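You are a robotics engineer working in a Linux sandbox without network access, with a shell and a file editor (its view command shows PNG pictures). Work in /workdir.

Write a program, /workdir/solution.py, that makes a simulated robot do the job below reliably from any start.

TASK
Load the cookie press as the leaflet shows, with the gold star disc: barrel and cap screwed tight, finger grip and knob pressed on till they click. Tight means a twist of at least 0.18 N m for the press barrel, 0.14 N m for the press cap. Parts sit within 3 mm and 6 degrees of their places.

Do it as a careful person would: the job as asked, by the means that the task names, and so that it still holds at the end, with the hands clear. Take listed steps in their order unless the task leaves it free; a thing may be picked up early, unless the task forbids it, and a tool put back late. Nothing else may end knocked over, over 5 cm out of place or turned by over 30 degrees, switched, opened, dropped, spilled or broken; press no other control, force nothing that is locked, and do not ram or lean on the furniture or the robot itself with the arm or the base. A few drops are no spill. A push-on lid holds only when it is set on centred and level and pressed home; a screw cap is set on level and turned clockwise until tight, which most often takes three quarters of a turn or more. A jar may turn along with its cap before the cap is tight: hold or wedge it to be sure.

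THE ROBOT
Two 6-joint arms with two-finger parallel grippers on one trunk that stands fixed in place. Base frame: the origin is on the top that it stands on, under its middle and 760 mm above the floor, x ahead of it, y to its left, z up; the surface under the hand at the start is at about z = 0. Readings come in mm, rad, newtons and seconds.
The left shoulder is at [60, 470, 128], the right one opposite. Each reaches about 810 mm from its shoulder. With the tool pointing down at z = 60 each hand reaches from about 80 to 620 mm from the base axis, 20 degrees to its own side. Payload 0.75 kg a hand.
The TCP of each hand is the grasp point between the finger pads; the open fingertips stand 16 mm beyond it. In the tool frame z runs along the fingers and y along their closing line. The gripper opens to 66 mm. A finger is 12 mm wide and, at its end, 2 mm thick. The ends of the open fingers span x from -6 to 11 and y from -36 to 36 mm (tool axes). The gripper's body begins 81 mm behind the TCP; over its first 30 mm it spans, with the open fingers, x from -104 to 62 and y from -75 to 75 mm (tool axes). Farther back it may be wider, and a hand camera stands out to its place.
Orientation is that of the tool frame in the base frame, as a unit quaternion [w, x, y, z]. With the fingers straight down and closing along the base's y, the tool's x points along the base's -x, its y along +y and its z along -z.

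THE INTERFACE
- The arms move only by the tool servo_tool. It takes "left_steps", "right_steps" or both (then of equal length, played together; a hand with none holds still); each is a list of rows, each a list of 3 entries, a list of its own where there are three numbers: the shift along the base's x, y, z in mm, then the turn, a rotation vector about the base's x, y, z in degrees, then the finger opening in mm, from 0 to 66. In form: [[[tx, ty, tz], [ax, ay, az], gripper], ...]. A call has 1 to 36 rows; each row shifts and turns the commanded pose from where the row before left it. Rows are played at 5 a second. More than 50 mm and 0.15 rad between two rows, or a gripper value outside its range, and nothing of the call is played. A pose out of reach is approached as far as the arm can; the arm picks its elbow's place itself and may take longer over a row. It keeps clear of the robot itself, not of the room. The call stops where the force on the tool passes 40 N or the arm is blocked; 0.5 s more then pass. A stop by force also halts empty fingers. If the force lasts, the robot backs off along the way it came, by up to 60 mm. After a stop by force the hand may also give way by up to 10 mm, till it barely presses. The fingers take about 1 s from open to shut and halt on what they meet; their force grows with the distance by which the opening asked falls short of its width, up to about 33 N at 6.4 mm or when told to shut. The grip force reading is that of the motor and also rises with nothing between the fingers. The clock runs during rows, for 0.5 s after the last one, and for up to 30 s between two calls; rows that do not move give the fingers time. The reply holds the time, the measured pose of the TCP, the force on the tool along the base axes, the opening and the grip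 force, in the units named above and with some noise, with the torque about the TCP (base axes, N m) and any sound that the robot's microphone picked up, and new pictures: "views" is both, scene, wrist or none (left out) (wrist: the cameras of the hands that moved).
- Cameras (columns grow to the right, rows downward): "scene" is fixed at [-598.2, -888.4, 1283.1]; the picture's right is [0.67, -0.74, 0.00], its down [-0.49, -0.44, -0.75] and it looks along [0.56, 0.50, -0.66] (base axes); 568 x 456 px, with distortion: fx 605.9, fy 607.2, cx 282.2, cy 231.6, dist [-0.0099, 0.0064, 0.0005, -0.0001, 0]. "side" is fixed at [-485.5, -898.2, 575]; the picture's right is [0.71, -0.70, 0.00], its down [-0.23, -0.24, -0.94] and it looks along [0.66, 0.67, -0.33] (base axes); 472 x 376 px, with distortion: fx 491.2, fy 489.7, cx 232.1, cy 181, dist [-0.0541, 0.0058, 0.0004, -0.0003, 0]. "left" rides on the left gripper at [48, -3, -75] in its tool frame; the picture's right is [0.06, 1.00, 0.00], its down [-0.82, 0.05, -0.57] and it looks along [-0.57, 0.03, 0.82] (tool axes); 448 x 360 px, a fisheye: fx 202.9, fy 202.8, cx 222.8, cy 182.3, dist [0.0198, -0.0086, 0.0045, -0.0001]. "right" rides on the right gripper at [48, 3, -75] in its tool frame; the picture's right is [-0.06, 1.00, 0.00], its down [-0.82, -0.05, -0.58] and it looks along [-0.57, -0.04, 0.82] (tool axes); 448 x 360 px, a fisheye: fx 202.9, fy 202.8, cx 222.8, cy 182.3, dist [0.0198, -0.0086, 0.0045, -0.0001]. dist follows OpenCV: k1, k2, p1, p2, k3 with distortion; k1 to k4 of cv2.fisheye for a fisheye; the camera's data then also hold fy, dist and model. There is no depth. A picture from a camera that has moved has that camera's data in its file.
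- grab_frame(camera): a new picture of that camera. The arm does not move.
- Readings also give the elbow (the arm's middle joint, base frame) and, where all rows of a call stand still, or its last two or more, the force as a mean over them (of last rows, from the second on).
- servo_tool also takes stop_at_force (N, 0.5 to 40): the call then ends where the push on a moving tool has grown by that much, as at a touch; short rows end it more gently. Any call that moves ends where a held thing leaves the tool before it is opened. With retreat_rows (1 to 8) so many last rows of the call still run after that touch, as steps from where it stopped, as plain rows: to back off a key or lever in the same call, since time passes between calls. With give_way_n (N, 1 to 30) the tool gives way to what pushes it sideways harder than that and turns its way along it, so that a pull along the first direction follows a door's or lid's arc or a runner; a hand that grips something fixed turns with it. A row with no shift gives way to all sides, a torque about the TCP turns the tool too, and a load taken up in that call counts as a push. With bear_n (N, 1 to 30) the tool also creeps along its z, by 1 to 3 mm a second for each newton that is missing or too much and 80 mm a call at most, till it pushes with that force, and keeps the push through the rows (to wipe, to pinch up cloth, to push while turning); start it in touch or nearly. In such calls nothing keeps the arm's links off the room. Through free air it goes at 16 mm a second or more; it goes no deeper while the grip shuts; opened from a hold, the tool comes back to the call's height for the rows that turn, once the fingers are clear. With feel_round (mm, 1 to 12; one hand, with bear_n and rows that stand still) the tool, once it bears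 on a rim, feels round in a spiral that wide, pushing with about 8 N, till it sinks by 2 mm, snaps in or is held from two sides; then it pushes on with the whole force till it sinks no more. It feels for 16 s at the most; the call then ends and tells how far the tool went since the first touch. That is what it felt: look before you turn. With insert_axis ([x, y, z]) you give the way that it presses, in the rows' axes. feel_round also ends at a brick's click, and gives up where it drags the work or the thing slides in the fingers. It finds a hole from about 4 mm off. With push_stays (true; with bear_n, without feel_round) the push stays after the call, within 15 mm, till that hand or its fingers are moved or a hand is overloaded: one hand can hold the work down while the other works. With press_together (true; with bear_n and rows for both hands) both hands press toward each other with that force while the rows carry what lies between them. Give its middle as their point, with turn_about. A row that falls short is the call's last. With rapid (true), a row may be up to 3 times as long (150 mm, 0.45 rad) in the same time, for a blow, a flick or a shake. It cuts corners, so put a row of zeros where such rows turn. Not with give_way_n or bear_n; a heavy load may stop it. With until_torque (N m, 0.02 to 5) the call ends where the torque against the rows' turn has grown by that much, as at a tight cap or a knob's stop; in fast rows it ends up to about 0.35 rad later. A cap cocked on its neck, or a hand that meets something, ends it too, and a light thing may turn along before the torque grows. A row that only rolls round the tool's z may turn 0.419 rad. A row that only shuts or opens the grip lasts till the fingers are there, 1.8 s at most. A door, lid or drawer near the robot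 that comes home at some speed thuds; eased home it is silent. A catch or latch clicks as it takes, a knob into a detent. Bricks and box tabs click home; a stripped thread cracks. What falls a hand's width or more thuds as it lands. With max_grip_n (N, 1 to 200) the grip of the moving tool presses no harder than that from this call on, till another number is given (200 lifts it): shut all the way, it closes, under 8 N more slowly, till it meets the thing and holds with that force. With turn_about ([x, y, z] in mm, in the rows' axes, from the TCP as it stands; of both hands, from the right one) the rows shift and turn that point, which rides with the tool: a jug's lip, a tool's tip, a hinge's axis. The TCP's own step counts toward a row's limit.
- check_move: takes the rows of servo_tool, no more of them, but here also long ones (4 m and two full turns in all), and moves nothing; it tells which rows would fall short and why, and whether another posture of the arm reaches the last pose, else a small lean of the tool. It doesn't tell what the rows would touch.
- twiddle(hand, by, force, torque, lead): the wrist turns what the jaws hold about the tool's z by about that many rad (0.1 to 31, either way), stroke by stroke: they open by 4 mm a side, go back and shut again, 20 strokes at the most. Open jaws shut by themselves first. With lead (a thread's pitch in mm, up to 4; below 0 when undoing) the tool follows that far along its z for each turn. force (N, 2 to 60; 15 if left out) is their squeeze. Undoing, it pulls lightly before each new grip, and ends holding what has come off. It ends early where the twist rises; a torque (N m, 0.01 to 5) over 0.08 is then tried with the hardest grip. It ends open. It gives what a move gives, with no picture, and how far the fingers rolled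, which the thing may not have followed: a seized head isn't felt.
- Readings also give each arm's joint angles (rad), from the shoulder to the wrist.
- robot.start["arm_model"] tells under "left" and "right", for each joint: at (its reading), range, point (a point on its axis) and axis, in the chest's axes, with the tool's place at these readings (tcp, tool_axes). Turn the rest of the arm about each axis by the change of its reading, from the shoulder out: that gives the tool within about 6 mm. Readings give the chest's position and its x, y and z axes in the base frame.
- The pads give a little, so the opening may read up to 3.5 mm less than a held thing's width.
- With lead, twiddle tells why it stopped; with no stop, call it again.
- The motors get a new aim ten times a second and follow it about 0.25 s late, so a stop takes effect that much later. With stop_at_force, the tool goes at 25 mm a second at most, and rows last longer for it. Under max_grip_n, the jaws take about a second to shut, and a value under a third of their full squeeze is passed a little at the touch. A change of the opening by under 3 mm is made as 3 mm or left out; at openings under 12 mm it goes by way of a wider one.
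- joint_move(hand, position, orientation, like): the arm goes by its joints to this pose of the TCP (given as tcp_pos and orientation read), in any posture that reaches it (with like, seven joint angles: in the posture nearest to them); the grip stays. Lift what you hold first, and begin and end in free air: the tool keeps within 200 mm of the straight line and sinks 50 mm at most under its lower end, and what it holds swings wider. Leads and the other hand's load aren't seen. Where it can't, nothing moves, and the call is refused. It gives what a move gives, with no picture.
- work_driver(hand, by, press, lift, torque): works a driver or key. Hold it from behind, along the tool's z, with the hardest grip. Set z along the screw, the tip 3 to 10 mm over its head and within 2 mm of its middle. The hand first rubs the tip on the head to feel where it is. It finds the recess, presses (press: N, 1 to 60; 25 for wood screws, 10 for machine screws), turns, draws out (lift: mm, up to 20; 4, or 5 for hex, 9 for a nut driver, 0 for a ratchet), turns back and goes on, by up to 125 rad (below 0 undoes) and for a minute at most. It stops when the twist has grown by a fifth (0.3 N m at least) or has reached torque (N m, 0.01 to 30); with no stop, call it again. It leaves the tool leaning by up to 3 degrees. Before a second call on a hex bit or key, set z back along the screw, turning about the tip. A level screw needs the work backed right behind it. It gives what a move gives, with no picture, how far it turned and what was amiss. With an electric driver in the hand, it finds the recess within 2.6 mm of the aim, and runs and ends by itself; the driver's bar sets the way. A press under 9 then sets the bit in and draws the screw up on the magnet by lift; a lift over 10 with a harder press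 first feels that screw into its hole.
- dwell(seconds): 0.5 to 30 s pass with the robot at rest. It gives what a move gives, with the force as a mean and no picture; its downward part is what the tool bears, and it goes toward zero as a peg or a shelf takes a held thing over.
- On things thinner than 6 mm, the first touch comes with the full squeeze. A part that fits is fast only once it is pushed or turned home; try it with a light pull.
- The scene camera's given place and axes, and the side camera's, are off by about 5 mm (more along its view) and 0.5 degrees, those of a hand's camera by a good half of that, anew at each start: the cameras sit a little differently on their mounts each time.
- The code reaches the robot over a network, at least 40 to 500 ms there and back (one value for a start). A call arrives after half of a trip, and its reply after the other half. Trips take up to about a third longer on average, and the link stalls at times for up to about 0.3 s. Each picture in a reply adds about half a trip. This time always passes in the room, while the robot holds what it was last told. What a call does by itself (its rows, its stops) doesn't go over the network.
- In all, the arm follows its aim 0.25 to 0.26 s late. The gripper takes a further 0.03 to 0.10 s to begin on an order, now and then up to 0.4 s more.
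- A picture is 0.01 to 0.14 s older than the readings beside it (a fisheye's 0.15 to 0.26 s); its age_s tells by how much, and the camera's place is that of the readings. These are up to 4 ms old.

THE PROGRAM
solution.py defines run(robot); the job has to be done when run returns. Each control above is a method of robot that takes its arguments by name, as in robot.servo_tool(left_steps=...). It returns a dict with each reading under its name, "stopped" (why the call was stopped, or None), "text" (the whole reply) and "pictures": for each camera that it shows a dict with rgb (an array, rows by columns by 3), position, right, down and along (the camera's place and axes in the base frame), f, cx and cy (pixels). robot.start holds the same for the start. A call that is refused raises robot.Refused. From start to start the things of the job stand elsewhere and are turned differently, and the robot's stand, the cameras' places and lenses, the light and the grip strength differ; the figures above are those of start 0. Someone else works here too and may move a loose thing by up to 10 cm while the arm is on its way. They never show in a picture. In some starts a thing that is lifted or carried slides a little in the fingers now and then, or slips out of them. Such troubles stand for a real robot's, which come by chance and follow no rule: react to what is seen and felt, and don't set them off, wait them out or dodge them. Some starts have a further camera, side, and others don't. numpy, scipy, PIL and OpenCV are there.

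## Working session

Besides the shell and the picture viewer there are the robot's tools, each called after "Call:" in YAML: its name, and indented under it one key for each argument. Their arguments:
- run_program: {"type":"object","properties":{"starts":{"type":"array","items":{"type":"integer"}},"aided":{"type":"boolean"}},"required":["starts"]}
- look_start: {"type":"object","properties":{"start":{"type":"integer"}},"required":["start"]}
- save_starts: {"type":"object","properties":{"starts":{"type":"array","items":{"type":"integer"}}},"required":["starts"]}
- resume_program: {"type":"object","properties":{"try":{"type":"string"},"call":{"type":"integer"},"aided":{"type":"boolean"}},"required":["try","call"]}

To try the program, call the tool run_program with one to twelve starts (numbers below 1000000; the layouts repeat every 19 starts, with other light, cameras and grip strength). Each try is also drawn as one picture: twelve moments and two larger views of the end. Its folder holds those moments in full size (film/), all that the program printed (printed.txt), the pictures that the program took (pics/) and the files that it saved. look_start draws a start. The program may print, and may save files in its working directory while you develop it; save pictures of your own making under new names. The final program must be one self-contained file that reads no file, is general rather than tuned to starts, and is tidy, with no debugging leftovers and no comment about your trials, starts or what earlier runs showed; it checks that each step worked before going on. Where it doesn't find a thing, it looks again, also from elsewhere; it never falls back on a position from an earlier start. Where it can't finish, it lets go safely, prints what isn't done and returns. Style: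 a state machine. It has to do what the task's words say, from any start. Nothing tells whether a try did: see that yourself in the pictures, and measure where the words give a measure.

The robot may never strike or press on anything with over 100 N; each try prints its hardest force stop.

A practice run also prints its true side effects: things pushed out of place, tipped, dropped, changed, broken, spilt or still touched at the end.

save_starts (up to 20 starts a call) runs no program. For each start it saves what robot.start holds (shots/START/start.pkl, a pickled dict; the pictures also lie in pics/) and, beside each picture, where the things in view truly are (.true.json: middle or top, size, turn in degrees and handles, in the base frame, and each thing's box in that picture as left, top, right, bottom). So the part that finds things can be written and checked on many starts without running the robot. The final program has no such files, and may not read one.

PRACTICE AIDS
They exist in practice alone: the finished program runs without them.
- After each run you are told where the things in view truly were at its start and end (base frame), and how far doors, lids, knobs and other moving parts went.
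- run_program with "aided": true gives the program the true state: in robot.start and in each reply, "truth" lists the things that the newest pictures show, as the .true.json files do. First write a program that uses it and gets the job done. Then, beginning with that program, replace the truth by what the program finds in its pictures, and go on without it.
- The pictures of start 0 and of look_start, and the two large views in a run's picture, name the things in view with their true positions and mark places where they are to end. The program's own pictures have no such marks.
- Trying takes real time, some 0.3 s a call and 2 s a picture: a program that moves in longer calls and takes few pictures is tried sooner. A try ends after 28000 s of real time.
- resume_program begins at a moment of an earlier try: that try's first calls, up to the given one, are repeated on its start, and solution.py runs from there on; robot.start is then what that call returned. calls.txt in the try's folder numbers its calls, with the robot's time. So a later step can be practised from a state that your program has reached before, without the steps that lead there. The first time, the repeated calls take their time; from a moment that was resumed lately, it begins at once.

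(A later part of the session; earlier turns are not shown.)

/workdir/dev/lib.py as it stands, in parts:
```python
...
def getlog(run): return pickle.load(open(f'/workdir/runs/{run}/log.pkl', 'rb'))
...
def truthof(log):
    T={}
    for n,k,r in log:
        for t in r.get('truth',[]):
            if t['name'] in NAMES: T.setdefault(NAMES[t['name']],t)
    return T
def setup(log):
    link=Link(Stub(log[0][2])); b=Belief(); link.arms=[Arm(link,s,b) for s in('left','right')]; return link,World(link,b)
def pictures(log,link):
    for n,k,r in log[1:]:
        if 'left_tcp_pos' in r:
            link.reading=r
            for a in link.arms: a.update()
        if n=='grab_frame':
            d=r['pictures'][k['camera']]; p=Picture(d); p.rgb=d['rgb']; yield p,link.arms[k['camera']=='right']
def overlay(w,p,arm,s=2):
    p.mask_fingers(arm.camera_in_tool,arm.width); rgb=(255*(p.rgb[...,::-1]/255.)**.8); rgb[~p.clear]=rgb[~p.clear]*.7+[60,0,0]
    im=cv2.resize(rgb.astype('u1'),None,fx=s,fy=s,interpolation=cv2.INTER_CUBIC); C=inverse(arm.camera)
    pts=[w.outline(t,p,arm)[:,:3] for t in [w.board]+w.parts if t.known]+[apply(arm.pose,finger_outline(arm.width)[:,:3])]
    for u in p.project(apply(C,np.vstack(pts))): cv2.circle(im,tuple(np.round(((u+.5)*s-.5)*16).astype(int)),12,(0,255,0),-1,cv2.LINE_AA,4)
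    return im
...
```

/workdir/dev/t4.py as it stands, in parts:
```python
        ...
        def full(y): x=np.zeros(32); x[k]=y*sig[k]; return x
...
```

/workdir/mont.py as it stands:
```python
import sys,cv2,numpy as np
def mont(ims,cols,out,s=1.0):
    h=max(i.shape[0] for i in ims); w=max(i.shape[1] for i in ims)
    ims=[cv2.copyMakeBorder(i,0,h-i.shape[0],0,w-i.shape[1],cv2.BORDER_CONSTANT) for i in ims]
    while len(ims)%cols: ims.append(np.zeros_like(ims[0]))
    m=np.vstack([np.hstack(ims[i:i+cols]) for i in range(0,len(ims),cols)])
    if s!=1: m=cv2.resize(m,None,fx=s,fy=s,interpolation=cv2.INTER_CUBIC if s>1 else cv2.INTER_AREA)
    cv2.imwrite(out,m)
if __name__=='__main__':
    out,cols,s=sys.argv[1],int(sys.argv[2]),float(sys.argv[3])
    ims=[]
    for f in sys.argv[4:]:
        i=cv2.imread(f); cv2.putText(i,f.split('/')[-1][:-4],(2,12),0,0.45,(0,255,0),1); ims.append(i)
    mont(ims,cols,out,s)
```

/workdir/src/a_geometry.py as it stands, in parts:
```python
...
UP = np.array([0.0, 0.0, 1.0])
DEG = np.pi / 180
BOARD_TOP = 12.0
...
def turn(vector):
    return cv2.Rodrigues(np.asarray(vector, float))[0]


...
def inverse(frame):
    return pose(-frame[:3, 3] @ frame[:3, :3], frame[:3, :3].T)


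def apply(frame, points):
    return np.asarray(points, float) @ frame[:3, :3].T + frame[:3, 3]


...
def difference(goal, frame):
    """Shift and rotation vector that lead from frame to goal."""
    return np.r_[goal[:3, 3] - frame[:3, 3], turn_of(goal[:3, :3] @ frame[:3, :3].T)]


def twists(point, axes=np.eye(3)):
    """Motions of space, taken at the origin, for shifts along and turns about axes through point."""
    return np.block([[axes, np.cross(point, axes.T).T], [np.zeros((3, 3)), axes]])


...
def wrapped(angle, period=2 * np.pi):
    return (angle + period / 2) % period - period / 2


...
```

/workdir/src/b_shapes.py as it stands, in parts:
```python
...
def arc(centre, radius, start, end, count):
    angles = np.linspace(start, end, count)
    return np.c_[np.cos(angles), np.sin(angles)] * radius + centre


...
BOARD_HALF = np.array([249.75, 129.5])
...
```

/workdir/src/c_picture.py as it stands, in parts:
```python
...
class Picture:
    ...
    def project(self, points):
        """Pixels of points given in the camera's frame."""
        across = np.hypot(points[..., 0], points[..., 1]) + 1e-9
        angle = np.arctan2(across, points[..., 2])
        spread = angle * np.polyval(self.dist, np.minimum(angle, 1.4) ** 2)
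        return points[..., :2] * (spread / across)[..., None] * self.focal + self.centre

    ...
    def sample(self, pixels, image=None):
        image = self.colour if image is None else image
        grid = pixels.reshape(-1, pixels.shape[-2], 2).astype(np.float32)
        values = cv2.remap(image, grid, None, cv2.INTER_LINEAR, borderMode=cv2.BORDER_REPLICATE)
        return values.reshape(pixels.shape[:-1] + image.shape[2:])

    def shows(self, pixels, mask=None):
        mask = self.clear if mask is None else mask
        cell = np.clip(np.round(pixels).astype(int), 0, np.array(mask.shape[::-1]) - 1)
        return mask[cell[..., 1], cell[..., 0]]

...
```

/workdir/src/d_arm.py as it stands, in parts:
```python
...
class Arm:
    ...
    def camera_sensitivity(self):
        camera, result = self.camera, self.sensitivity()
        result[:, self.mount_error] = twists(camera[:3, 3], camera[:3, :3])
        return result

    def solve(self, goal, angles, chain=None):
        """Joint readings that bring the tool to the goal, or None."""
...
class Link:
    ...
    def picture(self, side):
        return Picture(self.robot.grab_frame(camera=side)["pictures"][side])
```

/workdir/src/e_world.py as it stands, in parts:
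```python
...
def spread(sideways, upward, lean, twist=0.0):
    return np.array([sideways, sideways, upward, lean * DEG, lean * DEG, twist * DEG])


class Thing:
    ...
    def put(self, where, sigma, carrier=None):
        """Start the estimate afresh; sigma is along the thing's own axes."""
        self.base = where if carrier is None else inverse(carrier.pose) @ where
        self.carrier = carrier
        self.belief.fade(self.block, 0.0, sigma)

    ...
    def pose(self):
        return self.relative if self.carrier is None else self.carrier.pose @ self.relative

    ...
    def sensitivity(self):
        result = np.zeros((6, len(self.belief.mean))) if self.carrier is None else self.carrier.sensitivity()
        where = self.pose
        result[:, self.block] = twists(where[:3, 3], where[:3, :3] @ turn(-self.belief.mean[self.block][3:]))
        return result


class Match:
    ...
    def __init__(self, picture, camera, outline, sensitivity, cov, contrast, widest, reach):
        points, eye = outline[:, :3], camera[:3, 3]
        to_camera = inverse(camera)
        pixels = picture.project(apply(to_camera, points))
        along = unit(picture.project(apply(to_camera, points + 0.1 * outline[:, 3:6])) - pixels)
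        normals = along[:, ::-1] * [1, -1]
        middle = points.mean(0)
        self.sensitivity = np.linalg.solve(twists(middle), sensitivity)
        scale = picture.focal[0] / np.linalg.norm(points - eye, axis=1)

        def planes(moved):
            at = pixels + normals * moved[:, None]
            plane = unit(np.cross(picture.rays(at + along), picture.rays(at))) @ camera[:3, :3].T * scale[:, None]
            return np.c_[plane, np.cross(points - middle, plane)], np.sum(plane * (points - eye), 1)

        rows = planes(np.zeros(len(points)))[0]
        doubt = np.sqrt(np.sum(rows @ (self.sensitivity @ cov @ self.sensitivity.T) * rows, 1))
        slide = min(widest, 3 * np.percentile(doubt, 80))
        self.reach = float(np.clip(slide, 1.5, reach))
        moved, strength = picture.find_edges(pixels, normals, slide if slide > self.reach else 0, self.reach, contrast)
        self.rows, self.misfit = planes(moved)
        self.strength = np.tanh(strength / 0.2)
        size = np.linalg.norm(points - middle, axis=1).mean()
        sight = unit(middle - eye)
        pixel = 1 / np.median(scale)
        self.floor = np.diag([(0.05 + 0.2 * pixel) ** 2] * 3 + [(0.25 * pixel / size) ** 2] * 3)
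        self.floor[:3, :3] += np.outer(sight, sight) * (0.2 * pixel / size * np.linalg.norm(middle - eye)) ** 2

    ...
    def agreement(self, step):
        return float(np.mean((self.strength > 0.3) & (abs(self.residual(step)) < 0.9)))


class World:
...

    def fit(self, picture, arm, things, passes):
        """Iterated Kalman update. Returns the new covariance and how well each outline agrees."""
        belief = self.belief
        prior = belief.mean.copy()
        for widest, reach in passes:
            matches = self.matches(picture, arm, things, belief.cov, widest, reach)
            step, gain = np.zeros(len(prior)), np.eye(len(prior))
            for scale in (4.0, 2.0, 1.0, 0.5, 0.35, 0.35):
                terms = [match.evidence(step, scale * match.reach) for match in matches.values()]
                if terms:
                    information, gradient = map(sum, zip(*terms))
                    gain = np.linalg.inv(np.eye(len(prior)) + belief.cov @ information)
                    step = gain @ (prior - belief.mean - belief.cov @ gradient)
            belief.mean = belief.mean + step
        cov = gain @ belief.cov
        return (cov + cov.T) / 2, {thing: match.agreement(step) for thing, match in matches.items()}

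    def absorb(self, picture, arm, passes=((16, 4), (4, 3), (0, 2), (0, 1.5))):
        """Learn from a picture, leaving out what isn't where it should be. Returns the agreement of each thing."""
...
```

View /workdir/v/a.png

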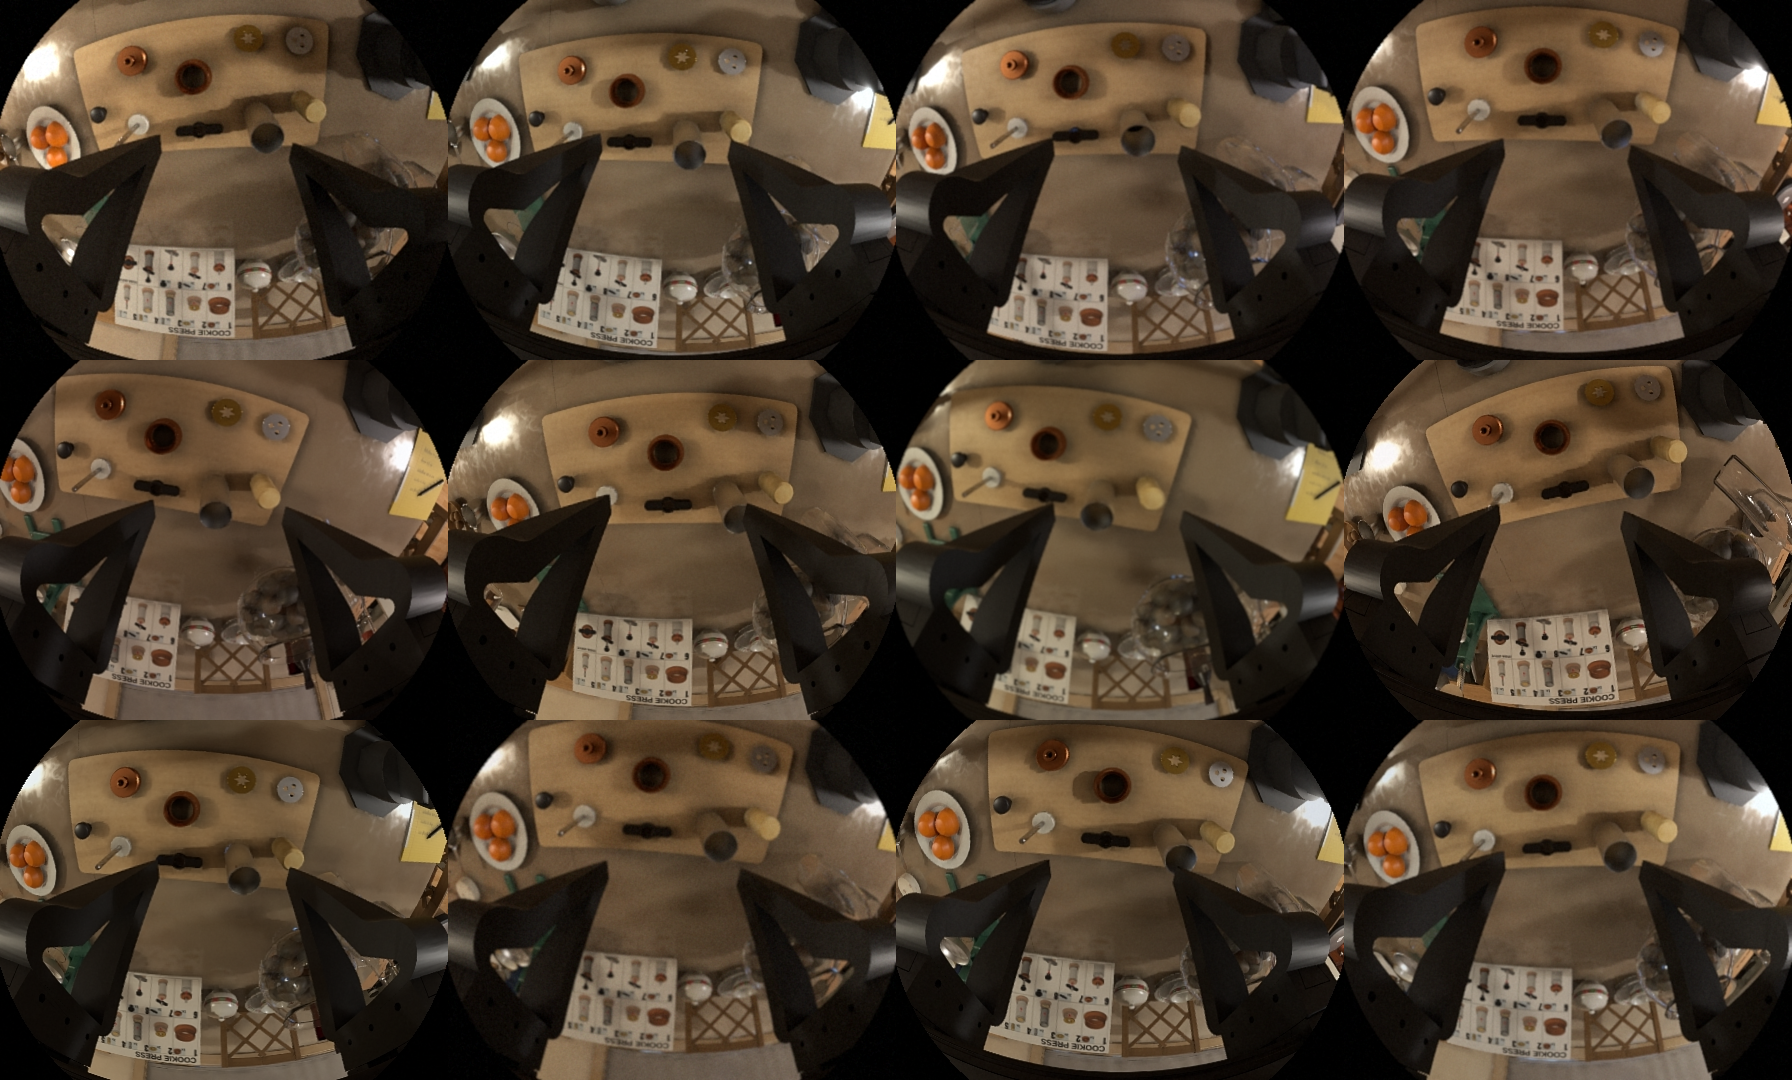

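```bash
cd /workdir && cat > src/f_search.py <<'E'
# ---------------------------------------------------------------- finding things

def search_board(picture, arm):
    """Rough pose of the board: the rectangle whose inside is richer in colour than its outside."""
    cell, half = 5.0, 60
    xs, ys = np.arange(-100, 600, cell), np.arange(-550, 600, cell)
    plane = np.stack(np.broadcast_arrays(xs[:, None], ys, BOARD_TOP), -1)
    pixels = picture.project(apply(inverse(arm.camera), plane))
    richness = picture.sample(pixels) @ np.float32([0.15, 2.5, 1.0])
    seen = picture.shows(pixels).astype(np.float32)
    around = cv2.GaussianBlur(richness * seen, (0, 0), 8) / (cv2.GaussianBlur(seen, (0, 0), 8) + 1e-3)
    contrast = np.tanh((richness - around) / 0.06) * seen
    grid = np.stack(np.meshgrid(*[np.arange(-half, half + 1) * cell] * 2, indexing="ij"), -1)
    best = (-np.inf, None)
    for yaw in np.arange(0, 180, 3) * DEG:
        depth = (BOARD_HALF - abs(grid @ turn(UP * yaw)[:2, :2])).min(-1)
        kernel = (depth / 14 * np.exp(-0.5 * (depth / 14) ** 2)).astype(np.float32)
        score = cv2.filter2D(contrast, -1, kernel, borderType=cv2.BORDER_CONSTANT)
        row, column = np.unravel_index(score.argmax(), score.shape)
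        if score.max() > best[0]:
            best = (score.max(), pose([xs[row], ys[column], 0], turn(UP * yaw)))
    return best[1]


def anchor(world, picture, arm):
    """Tie an arm's first picture to the board. Returns whether the board's edges confirm it."""
    belief, board = world.belief, world.board
    before = belief.mean.copy(), belief.cov.copy(), board.base
    world.fit(picture, arm, [], ((24, 4), (0, 2)))
    seen = search_board(picture, arm)
    if not board.known:
        board.put(seen, spread(40, 0, 0, 8))
    rows = np.linalg.solve(twists(board.place), board.sensitivity() - arm.camera_sensitivity())[[0, 1, 5]]
    misfit = difference(seen, board.pose)[[0, 1, 5]]
    misfit[2] = wrapped(misfit[2], np.pi)
    noise = np.diag(np.square([8, 8, 2 * DEG]))
    belief.mean += belief.cov @ rows.T @ np.linalg.solve(rows @ belief.cov @ rows.T + noise, misfit)
    belief.mean, (cov, agreement) = belief.mean, (None, {})
    return before


E
python - <<'E'
s=open('/workdir/src/f_search.py').read()
a=s.index("def anchor")
s=s[:a]+'''def anchor(world, picture, arm):
    """Tie an arm's first picture to the board. Returns whether the board's edges confirm it."""
    belief, board = world.belief, world.board
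    before = belief.mean.copy(), belief.cov.copy(), board.base
    world.fit(picture, arm, [], ((24, 4), (0, 2)))
    seen = search_board(picture, arm)
    if not board.known:
        board.put(seen, spread(40, 0, 0, 8))
    rows = np.linalg.solve(twists(board.place), board.sensitivity() - arm.camera_sensitivity())[[0, 1, 5]]
    misfit = difference(seen, board.pose)[[0, 1, 5]]
    misfit[2] = wrapped(misfit[2], np.pi)
    noise = np.diag(np.square([8, 8, 2 * DEG]))
    start = belief.mean + belief.cov @ rows.T @ np.linalg.solve(rows @ belief.cov @ rows.T + noise, misfit)
    belief.mean = before[0]
    belief.cov, agreement = world.fit(picture, arm, [board], [(0, r) for r in (12, 9, 6, 4, 3, 2, 1.5)], start)
    if agreement.get(board, 0) < 0.45:
        belief.mean, belief.cov, board.base = before
        return False
    return True


'''
open('/workdir/src/f_search.py','w').write(s)
s=open('/workdir/src/e_world.py').read()
s=s.replace('''    def fit(self, picture, arm, things, passes):''','''    def fit(self, picture, arm, things, passes, start=None):''')
s=s.replace('''        prior = belief.mean.copy()
        for widest, reach in passes:''','''        prior = belief.mean.copy()
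        belief.mean = prior if start is None else start
        for widest, reach in passes:''')
s=s.replace('''        slide = min(widest, 3 * np.percentile(doubt, 80))
        self.reach = float(np.clip(slide, 1.5, reach))
''','''        doubt = 3 * np.percentile(doubt, 80)
        slide, self.reach = min(widest, doubt), float(np.clip(doubt, 1.5, reach))
''')
open('/workdir/src/e_world.py','w').write(s)
E
cat > dev/t9.py <<'E'
from lib import *
import time
ims=[]
for s in range(1,13):
    log=getlog(f'006_start{s}'); link,w=setup(log); T=truthof(log); t0=time.time()
    for i,(p,arm) in enumerate(pictures(log,link)):
        if i in(0,3):
            ok=anchor(w,p,arm); print(s,i,ok,end=' ')
            if i==int(sys.argv[1]): ims.append(overlay(w,p,arm,1))
        else: print({getattr(k,'name','f'):round(v,2) for k,v in w.absorb(p,arm).items()},end=' ')
    print((w.board.place-T['board']['centre'])[:2],'%.1fs'%(time.time()-t0))
mont(ims,4,'v/a.png')
E
python dev/t9.py 3
```

```text
1 0 True {'board': 0.92, 'f': 1.0} {'board': 0.96, 'f': 0.99} 1 3 True {'board': 0.85, 'f': 0.95} [8.78 1.72] 1.2s
2 0 True {'board': 0.97, 'f': 0.96} {'board': 0.93, 'f': 0.99} 2 3 True {'board': 0.84, 'f': 0.93} [-1.62 -2.71] 1.2s
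3 0 True {'board': 0.96, 'f': 1.0} {'board': 0.94, 'f': 0.99} 3 3 True {'board': 0.83, 'f': 0.95} [ 3.03 -1.79] 0.9s
4 0 True {'board': 0.84, 'f': 1.0} {'board': 0.88, 'f': 0.99} 4 3 True {'board': 0.83, 'f': 0.88} [-3.03  1.78] 0.9s
5 0 True {'board': 0.97, 'f': 0.91} {'board': 0.89, 'f': 0.92} 5 3 True {'board': 0.84, 'f': 0.99} [2.53 2.23] 1.3s
6 0 True {'board': 0.84, 'f': 0.97} {'board': 0.92, 'f': 0.97} 6 3 True {'board': 0.83, 'f': 0.93} [-0.65 -7.88] 1.2s
7 0 True {'board': 0.88, 'f': 0.93} {'board': 0.88, 'f': 0.92} 7 3 True {'board': 0.8, 'f': 0.97} [-6.11 -0.83] 0.9s
8 0 True {'board': 0.86, 'f': 1.0} {'board': 0.96, 'f': 1.0} 8 3 False {'board': 0.89, 'f': 0.76} [ 2.72 -1.16] 0.9s
9 0 True {'board': 0.95, 'f': 1.0} {'board': 0.92, 'f': 0.97} 9 3 False {'board': 0.82, 'f': 0.95} [-2.27  0.88] 0.9s
10 0 True {'board': 0.88, 'f': 1.0} {'board': 0.87, 'f': 0.97} 10 3 True {'board': 0.86, 'f': 0.97} [-3.56  1.46] 1.1s
11 0 True {'board': 0.84, 'f': 0.99} {'board': 0.87, 'f': 1.0} 11 3 False {'board': 0.51, 'f': 0.63} [5.66 2.97] 1.2s
12 0 True {'board': 0.8, 'f': 1.0} {'board': 0.9, 'f': 1.0} 12 3 False {'board': 0.56, 'f': 0.97} [0.14 0.36] 1.3s
```

View /workdir/v/a.png

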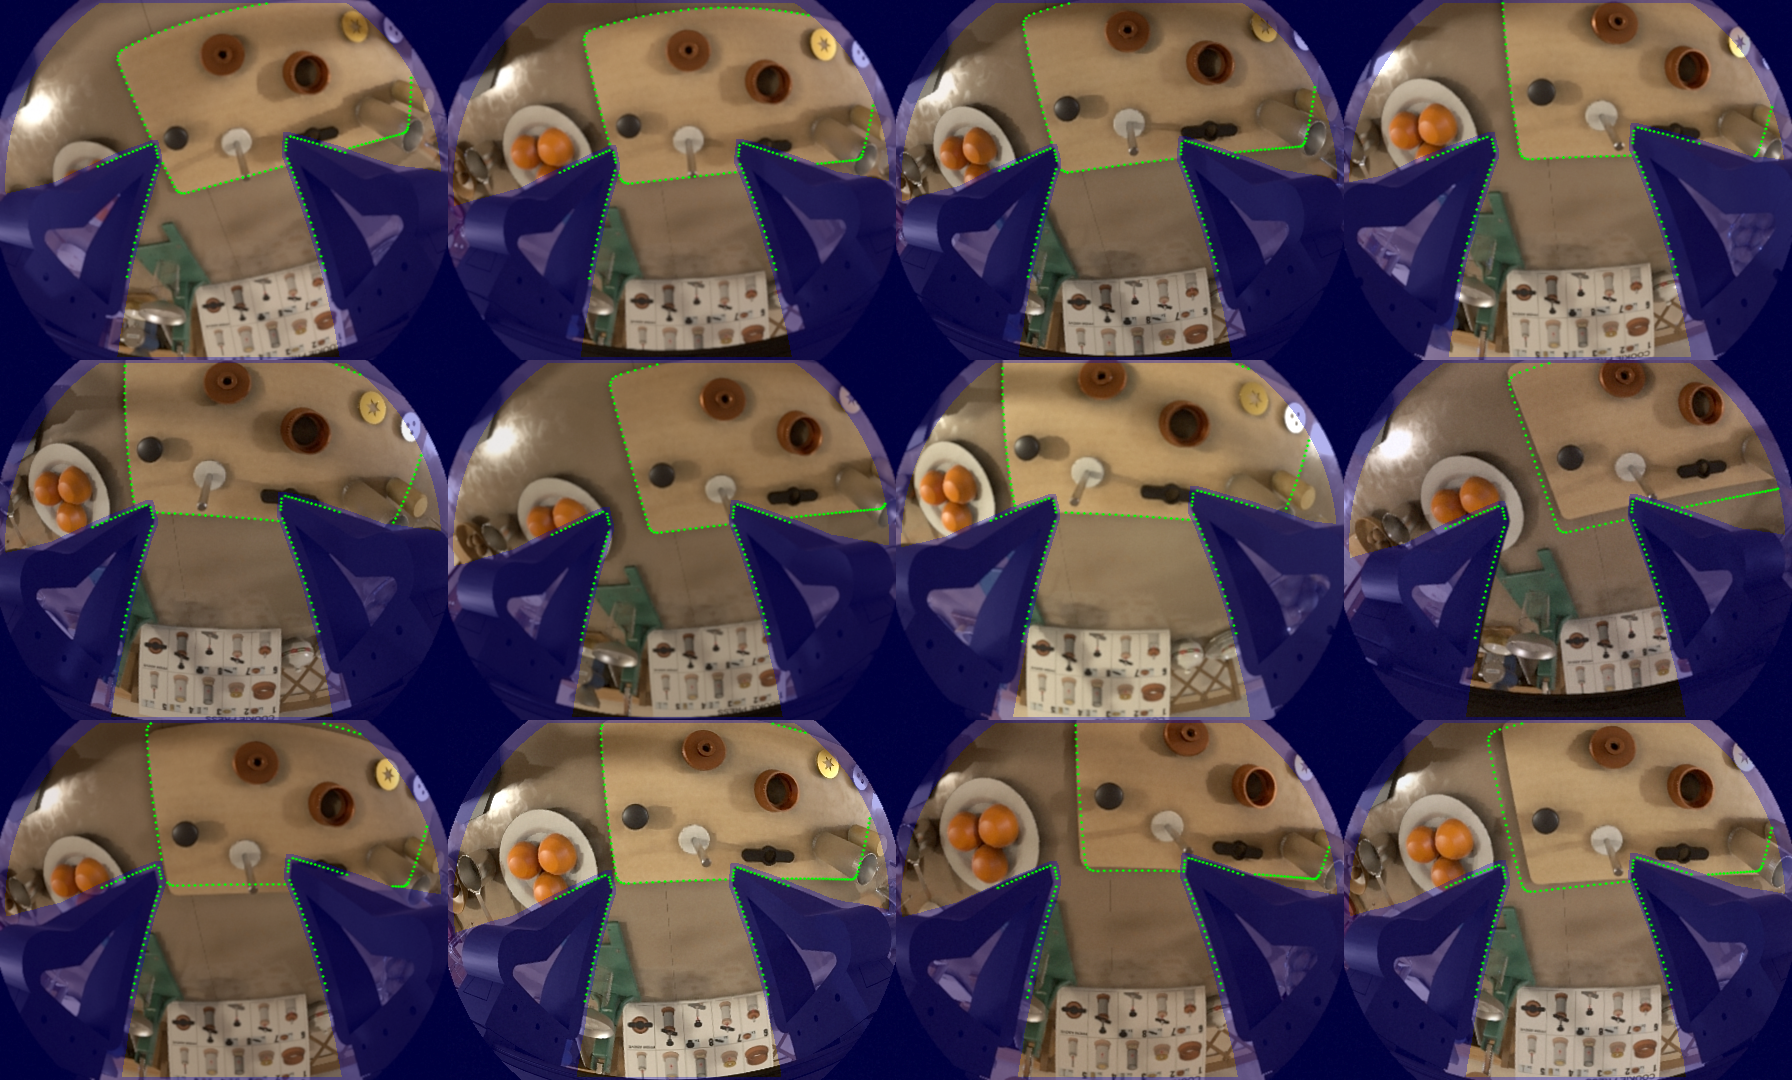

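```bash
cd /workdir && cat >> dev/lib.py <<'E'
def put_truth(w,T,sig=3):
    b=T['board']; B=pose([b['centre'][0],b['centre'][1],0],turn(UP*b['yaw']*DEG)); M=w.board.pose
    if abs(wrapped(difference(M,B)[5]))>2: B=B@pose(axes=turn(UP*np.pi))
    for k,t in T.items():
        if k!='board': th=getattr(w,k); th.put(M@inverse(B)@pose([t['centre'][0],t['centre'][1],th.rest],turn(UP*t['yaw']*DEG)),spread(sig,.1,.05,2*(k=='grip')))
E
cat > dev/t10.py <<'E'
from lib import *
ring=lambda r,z,n=16: np.c_[arc((0,0),r,0,6.2,n),np.full(n,z)]
PR={'foot':ring(27.5,24),'hole':ring(8,8),'cap':ring(20,16),'star':ring(20,2),'clover':ring(20,2),'dough':ring(12,78),'side':np.c_[np.zeros((16,2)),np.linspace(15,50,16)],'barrel':ring(15,115),'plunger':ring(14,7.8),'grip':np.c_[np.linspace(-40,40,16),np.zeros(16),np.full(16,9)],'knob':ring(9,24)}
own={'hole':'foot','side':'dough'}
S={k:[] for k in PR}; ims=[]; S['board']=[]
for s in range(1,13):
    log=getlog(f'006_start{s}'); link,w=setup(log); T=truthof(log)
    for i,(p,arm) in enumerate(pictures(log,link)):
        if i==0: anchor(w,p,arm); put_truth(w,T,5)
        ag=w.absorb(p,arm,((32,4),(6,3),(0,2),(0,1.5)))
        if i in(1,3): print(s,i,' '.join('%s %.2f'%(getattr(k,'name','f')[:3],v) for k,v in ag.items()))
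        if s<=3 and i in(0,1,3,4): ims.append(overlay(w,p,arm,1))
        C=inverse(arm.camera); g=np.stack(np.meshgrid(np.linspace(-240,240,40),np.linspace(-120,120,20),[12]),-1).reshape(-1,3); uv=p.project(apply(C@w.board.pose,g)); bc=p.sample(uv[p.shows(uv)]); med=np.median(bc,0); S['board'].append(np.r_[np.percentile(bc-med,[10,90],axis=0).ravel(),med])
        for k,X in PR.items():
            uv=p.project(apply(C@getattr(w,own.get(k,k)).pose,X)); ok=p.shows(uv)
            if ok.mean()>.8: S[k].append(np.median(p.sample(uv[ok]),0)-med)
    B=inverse(w.board.pose); b=T['board']; Bt=inverse(pose([b['centre'][0],b['centre'][1],0],turn(UP*(b['yaw']+180)*DEG)))
    print('   err',np.array([(apply(B,getattr(w,k).place)-apply(Bt,t['centre']))[:2] for k,t in T.items() if k!='board']).ravel().round(1))
for k,v in S.items(): print(k,len(v),*np.percentile(v,[0,10,50,90,100],axis=0).T)
mont(ims,4,'v/a.png')
E
python dev/t10.py
```

```text
1 1 boa 0.97 foo 0.61 sta 0.66 oth 0.91 bar 0.86 dou 0.97 plu 1.00 cap 0.88 fin 0.98 kno 0.89 f 1.00
1 3 boa 1.00 foo 0.66 sta 0.90 bar 0.79 dou 0.92 plu 0.86 cap 0.81 fin 0.96 kno 1.00 f 0.99
   err [-0.5  0.6 -0.   0.9  1.5  1.9 -0.2 -1.1  1.   1.  -0.8 -0.2  0.7  0.2  0.1 -1.2  0.   1.7]
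2 1 boa 1.00 foo 0.60 sta 0.88 oth 1.00 bar 0.83 dou 0.94 plu 0.96 cap 0.85 fin 1.00 kno 0.86 f 0.96
2 3 boa 0.99 foo 0.63 sta 0.71 bar 0.73 dou 0.96 plu 0.95 cap 0.76 fin 0.95 kno 1.00 f 0.87
   err [-0.5  0.7 -0.3 -0.2  0.1 -0.1 -0.8  0.  -0.   0.6  0.2  1.1 -0.5  0.2 -0.3  1.  -0.4 -0.1]
3 1 boa 0.99 foo 0.53 sta 0.94 oth 0.93 bar 0.76 dou 0.90 plu 1.00 cap 0.89 fin 1.00 kno 0.83 f 1.00
3 3 boa 0.98 foo 0.66 sta 0.96 bar 0.86 dou 0.93 plu 0.91 cap 0.82 fin 1.00 kno 0.97 f 0.97
   err [-0.6 -0.3 -0.6  1.4  0.4  1.4  0.3 -0.4 -0.   2.1 -1.1 -0.6  0.2  0.4  0.1 -1.5 -1.2  1.2]
4 1 boa 0.99 foo 0.57 sta 0.91 oth 1.00 bar 0.77 dou 0.99 plu 0.88 cap 0.83 fin 1.00 kno 1.00 f 1.00
4 3 boa 1.00 foo 0.68 sta 0.73 bar 0.86 dou 0.86 plu 0.86 cap 0.89 fin 0.96 kno 1.00 f 0.62
   err [-0.2 -0.3  0.   0.4  0.2  1.4  0.3 -1.1  0.7  1.6 -0.1 -0.5  0.6  0.   0.4 -1.4  0.   1. ]
5 1 boa 1.00 foo 0.64 sta 0.85 oth 1.00 bar 0.69 dou 0.97 plu 1.00 cap 0.91 fin 1.00 kno 0.82 f 0.91
5 3 boa 0.96 foo 0.61 sta 0.85 oth 1.00 bar 0.78 dou 0.94 plu 0.94 cap 0.88 fin 0.97 kno 0.97 f 0.97
   err [-0.9 -0.7 -0.9 -0.1 -0.3  0.6 -0.7 -0.6 -0.2  0.3 -0.4 -0.1  0.   0.2 -0.4 -1.3 -0.   0.5]
6 1 boa 1.00 foo 0.62 sta 0.88 oth 1.00 bar 0.83 dou 0.96 plu 0.95 cap 0.91 fin 1.00 kno 0.97 f 0.97
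6 3 boa 1.00 foo 0.64 bar 0.80 dou 0.85 plu 0.93 cap 0.82 fin 0.87 kno 1.00 f 0.97
   err [ 0.3 -0.3  0.4 -0.1  1.   0.2  0.   0.1  0.2  0.9 -0.5  0.3  0.5  0.6 -0.8  0.  -0.5  0.3]
7 1 boa 0.95 foo 0.45 sta 0.90 oth 0.95 bar 0.61 dou 0.84 plu 0.85 cap 0.82 fin 0.88 kno 0.82 f 0.95
7 3 boa 0.98 foo 0.52 sta 0.97 oth 1.00 bar 0.77 dou 0.88 plu 0.93 cap 0.85 fin 0.82 kno 0.94 f 0.67
   err [ 0.  -0.2 -0.9 -0.4  0.5  1.1  0.  -1.9  1.2  0.7 -0.6 -1.   1.2 -0.7 -0.3 -1.4 -0.3  0.1]
8 1 boa 0.99 foo 0.67 sta 0.65 bar 0.86 dou 1.00 plu 0.95 cap 0.90 fin 0.98 kno 1.00 f 1.00
8 3 boa 0.99 foo 0.65 bar 0.82 plu 0.88 cap 0.93 fin 0.98 kno 0.97 f 0.87
   err [ 0.3 -0.6  0.6 -0.4  0.9 -0.2 -0.3 -0.7  0.8  0.4 -0.5 -0.   0.4 -0.3  0.2 -0.4  0.9  0. ]
9 1 boa 1.00 foo 0.62 sta 0.85 oth 1.00 bar 0.71 dou 0.99 plu 0.98 cap 0.86 fin 1.00 kno 0.92 f 1.00
9 3 boa 0.99 foo 0.69 sta 0.69 bar 0.80 dou 0.96 plu 0.88 cap 0.89 fin 0.95 kno 1.00 f 0.88
   err [ 0.8 -0.4  1.  -0.7  0.4 -1.2 -0.2  1.3 -0.3 -0.1  0.6  0.8 -0.1 -0.   0.3  2.3  1.4 -0.8]
10 1 boa 0.95 foo 0.58 sta 0.87 oth 1.00 bar 0.66 dou 0.93 plu 0.99 cap 1.00 fin 0.90 kno 0.97 f 1.00
10 3 boa 0.12 foo 0.20 bar 0.22 dou 0.36 plu 0.17 cap 0.22 fin 0.40 kno 0.19 f 0.97
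   err [-0.5 -0.4 -0.1 -0.   0.2  0.  -0.4 -0.1 -0.7  0.9 -1.3  0.  -0.6 -0.2 -0.1 -0.   0.3 -0.1]
11 1 boa 0.97 foo 0.61 sta 0.82 oth 1.00 bar 0.87 dou 0.98 plu 0.86 cap 1.00 fin 1.00 kno 0.94 f 0.99
11 3 boa 1.00 foo 0.76 bar 0.96 dou 0.85 plu 0.89 cap 0.88 fin 1.00 kno 0.96 f 0.66
   err [-0.2 -0.2  1.  -1.3  0.7 -1.6  0.5 -0.3 -0.1 -0.6  1.  -0.  -0.3 -0.9  0.4  0.9  2.1 -1.1]
12 1 boa 0.97 foo 0.58 sta 0.81 oth 1.00 bar 0.80 dou 0.94 plu 0.93 cap 0.85 fin 1.00 kno 0.94 f 1.00
12 3 boa 1.00 foo 0.73 bar 0.97 dou 0.89 plu 0.83 cap 0.95 fin 0.98 kno 1.00 f 1.00
   err [-0.1  0.   0.2 -0.7  1.  -1.3 -0.7  0.8  0.4 -0.2  0.3  1.5 -0.5  0.4  0.3  1.6  0.5 -1. ]
foot 48 [-0.97 -0.87 -0.78 -0.51  0.08] [-0.    0.26  0.31  0.34  0.35] [-0.34 -0.31 -0.27 -0.24 -0.04]
hole 55 [-1.47 -1.4  -1.33 -1.24 -1.09] [0.01 0.02 0.05 0.06 0.59] [-0.63 -0.15 -0.1  -0.06 -0.03]
cap 53 [-0.95 -0.85 -0.49  0.31  0.88] [-0.17  0.2   0.31  0.35  0.38] [-0.31 -0.28 -0.24 -0.13  0.1 ]
star 37 [-0.71 -0.68 -0.51  0.11  0.54] [-0.05  0.01  0.11  0.14  0.15] [0.27 0.31 0.33 0.37 0.38]
clover 20 [-0.45 -0.35  0.02  0.41  0.77] [-0.2  -0.18 -0.13 -0.05 -0.04] [-0.12 -0.09 -0.06 -0.03 -0.01]
dough 40 [0.04 0.17 0.26 0.39 0.46] [-0.07 -0.06 -0.05 -0.04 -0.03] [0.05 0.07 0.13 0.14 0.15]
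side 49 [-0.48 -0.29  0.01  0.27  0.46] [-0.06 -0.03  0.    0.02  0.05] [0.08 0.1  0.12 0.15 0.16]
barrel 44 [-0.94 -0.83 -0.66 -0.23  0.02] [-0.16 -0.15 -0.12 -0.06 -0.02] [-0.07 -0.04 -0.02  0.    0.01]
plunger 48 [0.13 0.26 0.32 0.41 0.53] [-0.16 -0.15 -0.15 -0.14  0.  ] [0.   0.01 0.02 0.03 0.04]
grip 53 [-1.43 -1.35 -1.26 -1.16 -1.06] [-0.09 -0.08 -0.05 -0.03 -0.01] [-0.13 -0.11 -0.08 -0.06 -0.03]
knob 45 [-1.01 -0.99 -0.86 -0.63 -0.06] [-0.15 -0.14 -0.12 -0.11 -0.02] [-0.07 -0.06 -0.04 -0.02 -0.01]
board 60 [-0.84 -0.74 -0.63 -0.5  -0.39] [-0.07 -0.06 -0.04 -0.03 -0.03] [-0.1  -0.08 -0.06 -0.04 -0.04] [0.12 0.15 0.23 0.35 0.47] [0.02 0.03 0.05 0.06 0.08] [0.02 0.03 0.03 0.04 0.05] [4.52 4.55 4.65 4.77 4.92] [0.21 0.21 0.24 0.26 0.28] [-0.08 -0.05 -0.01  0.03  0.05]
```

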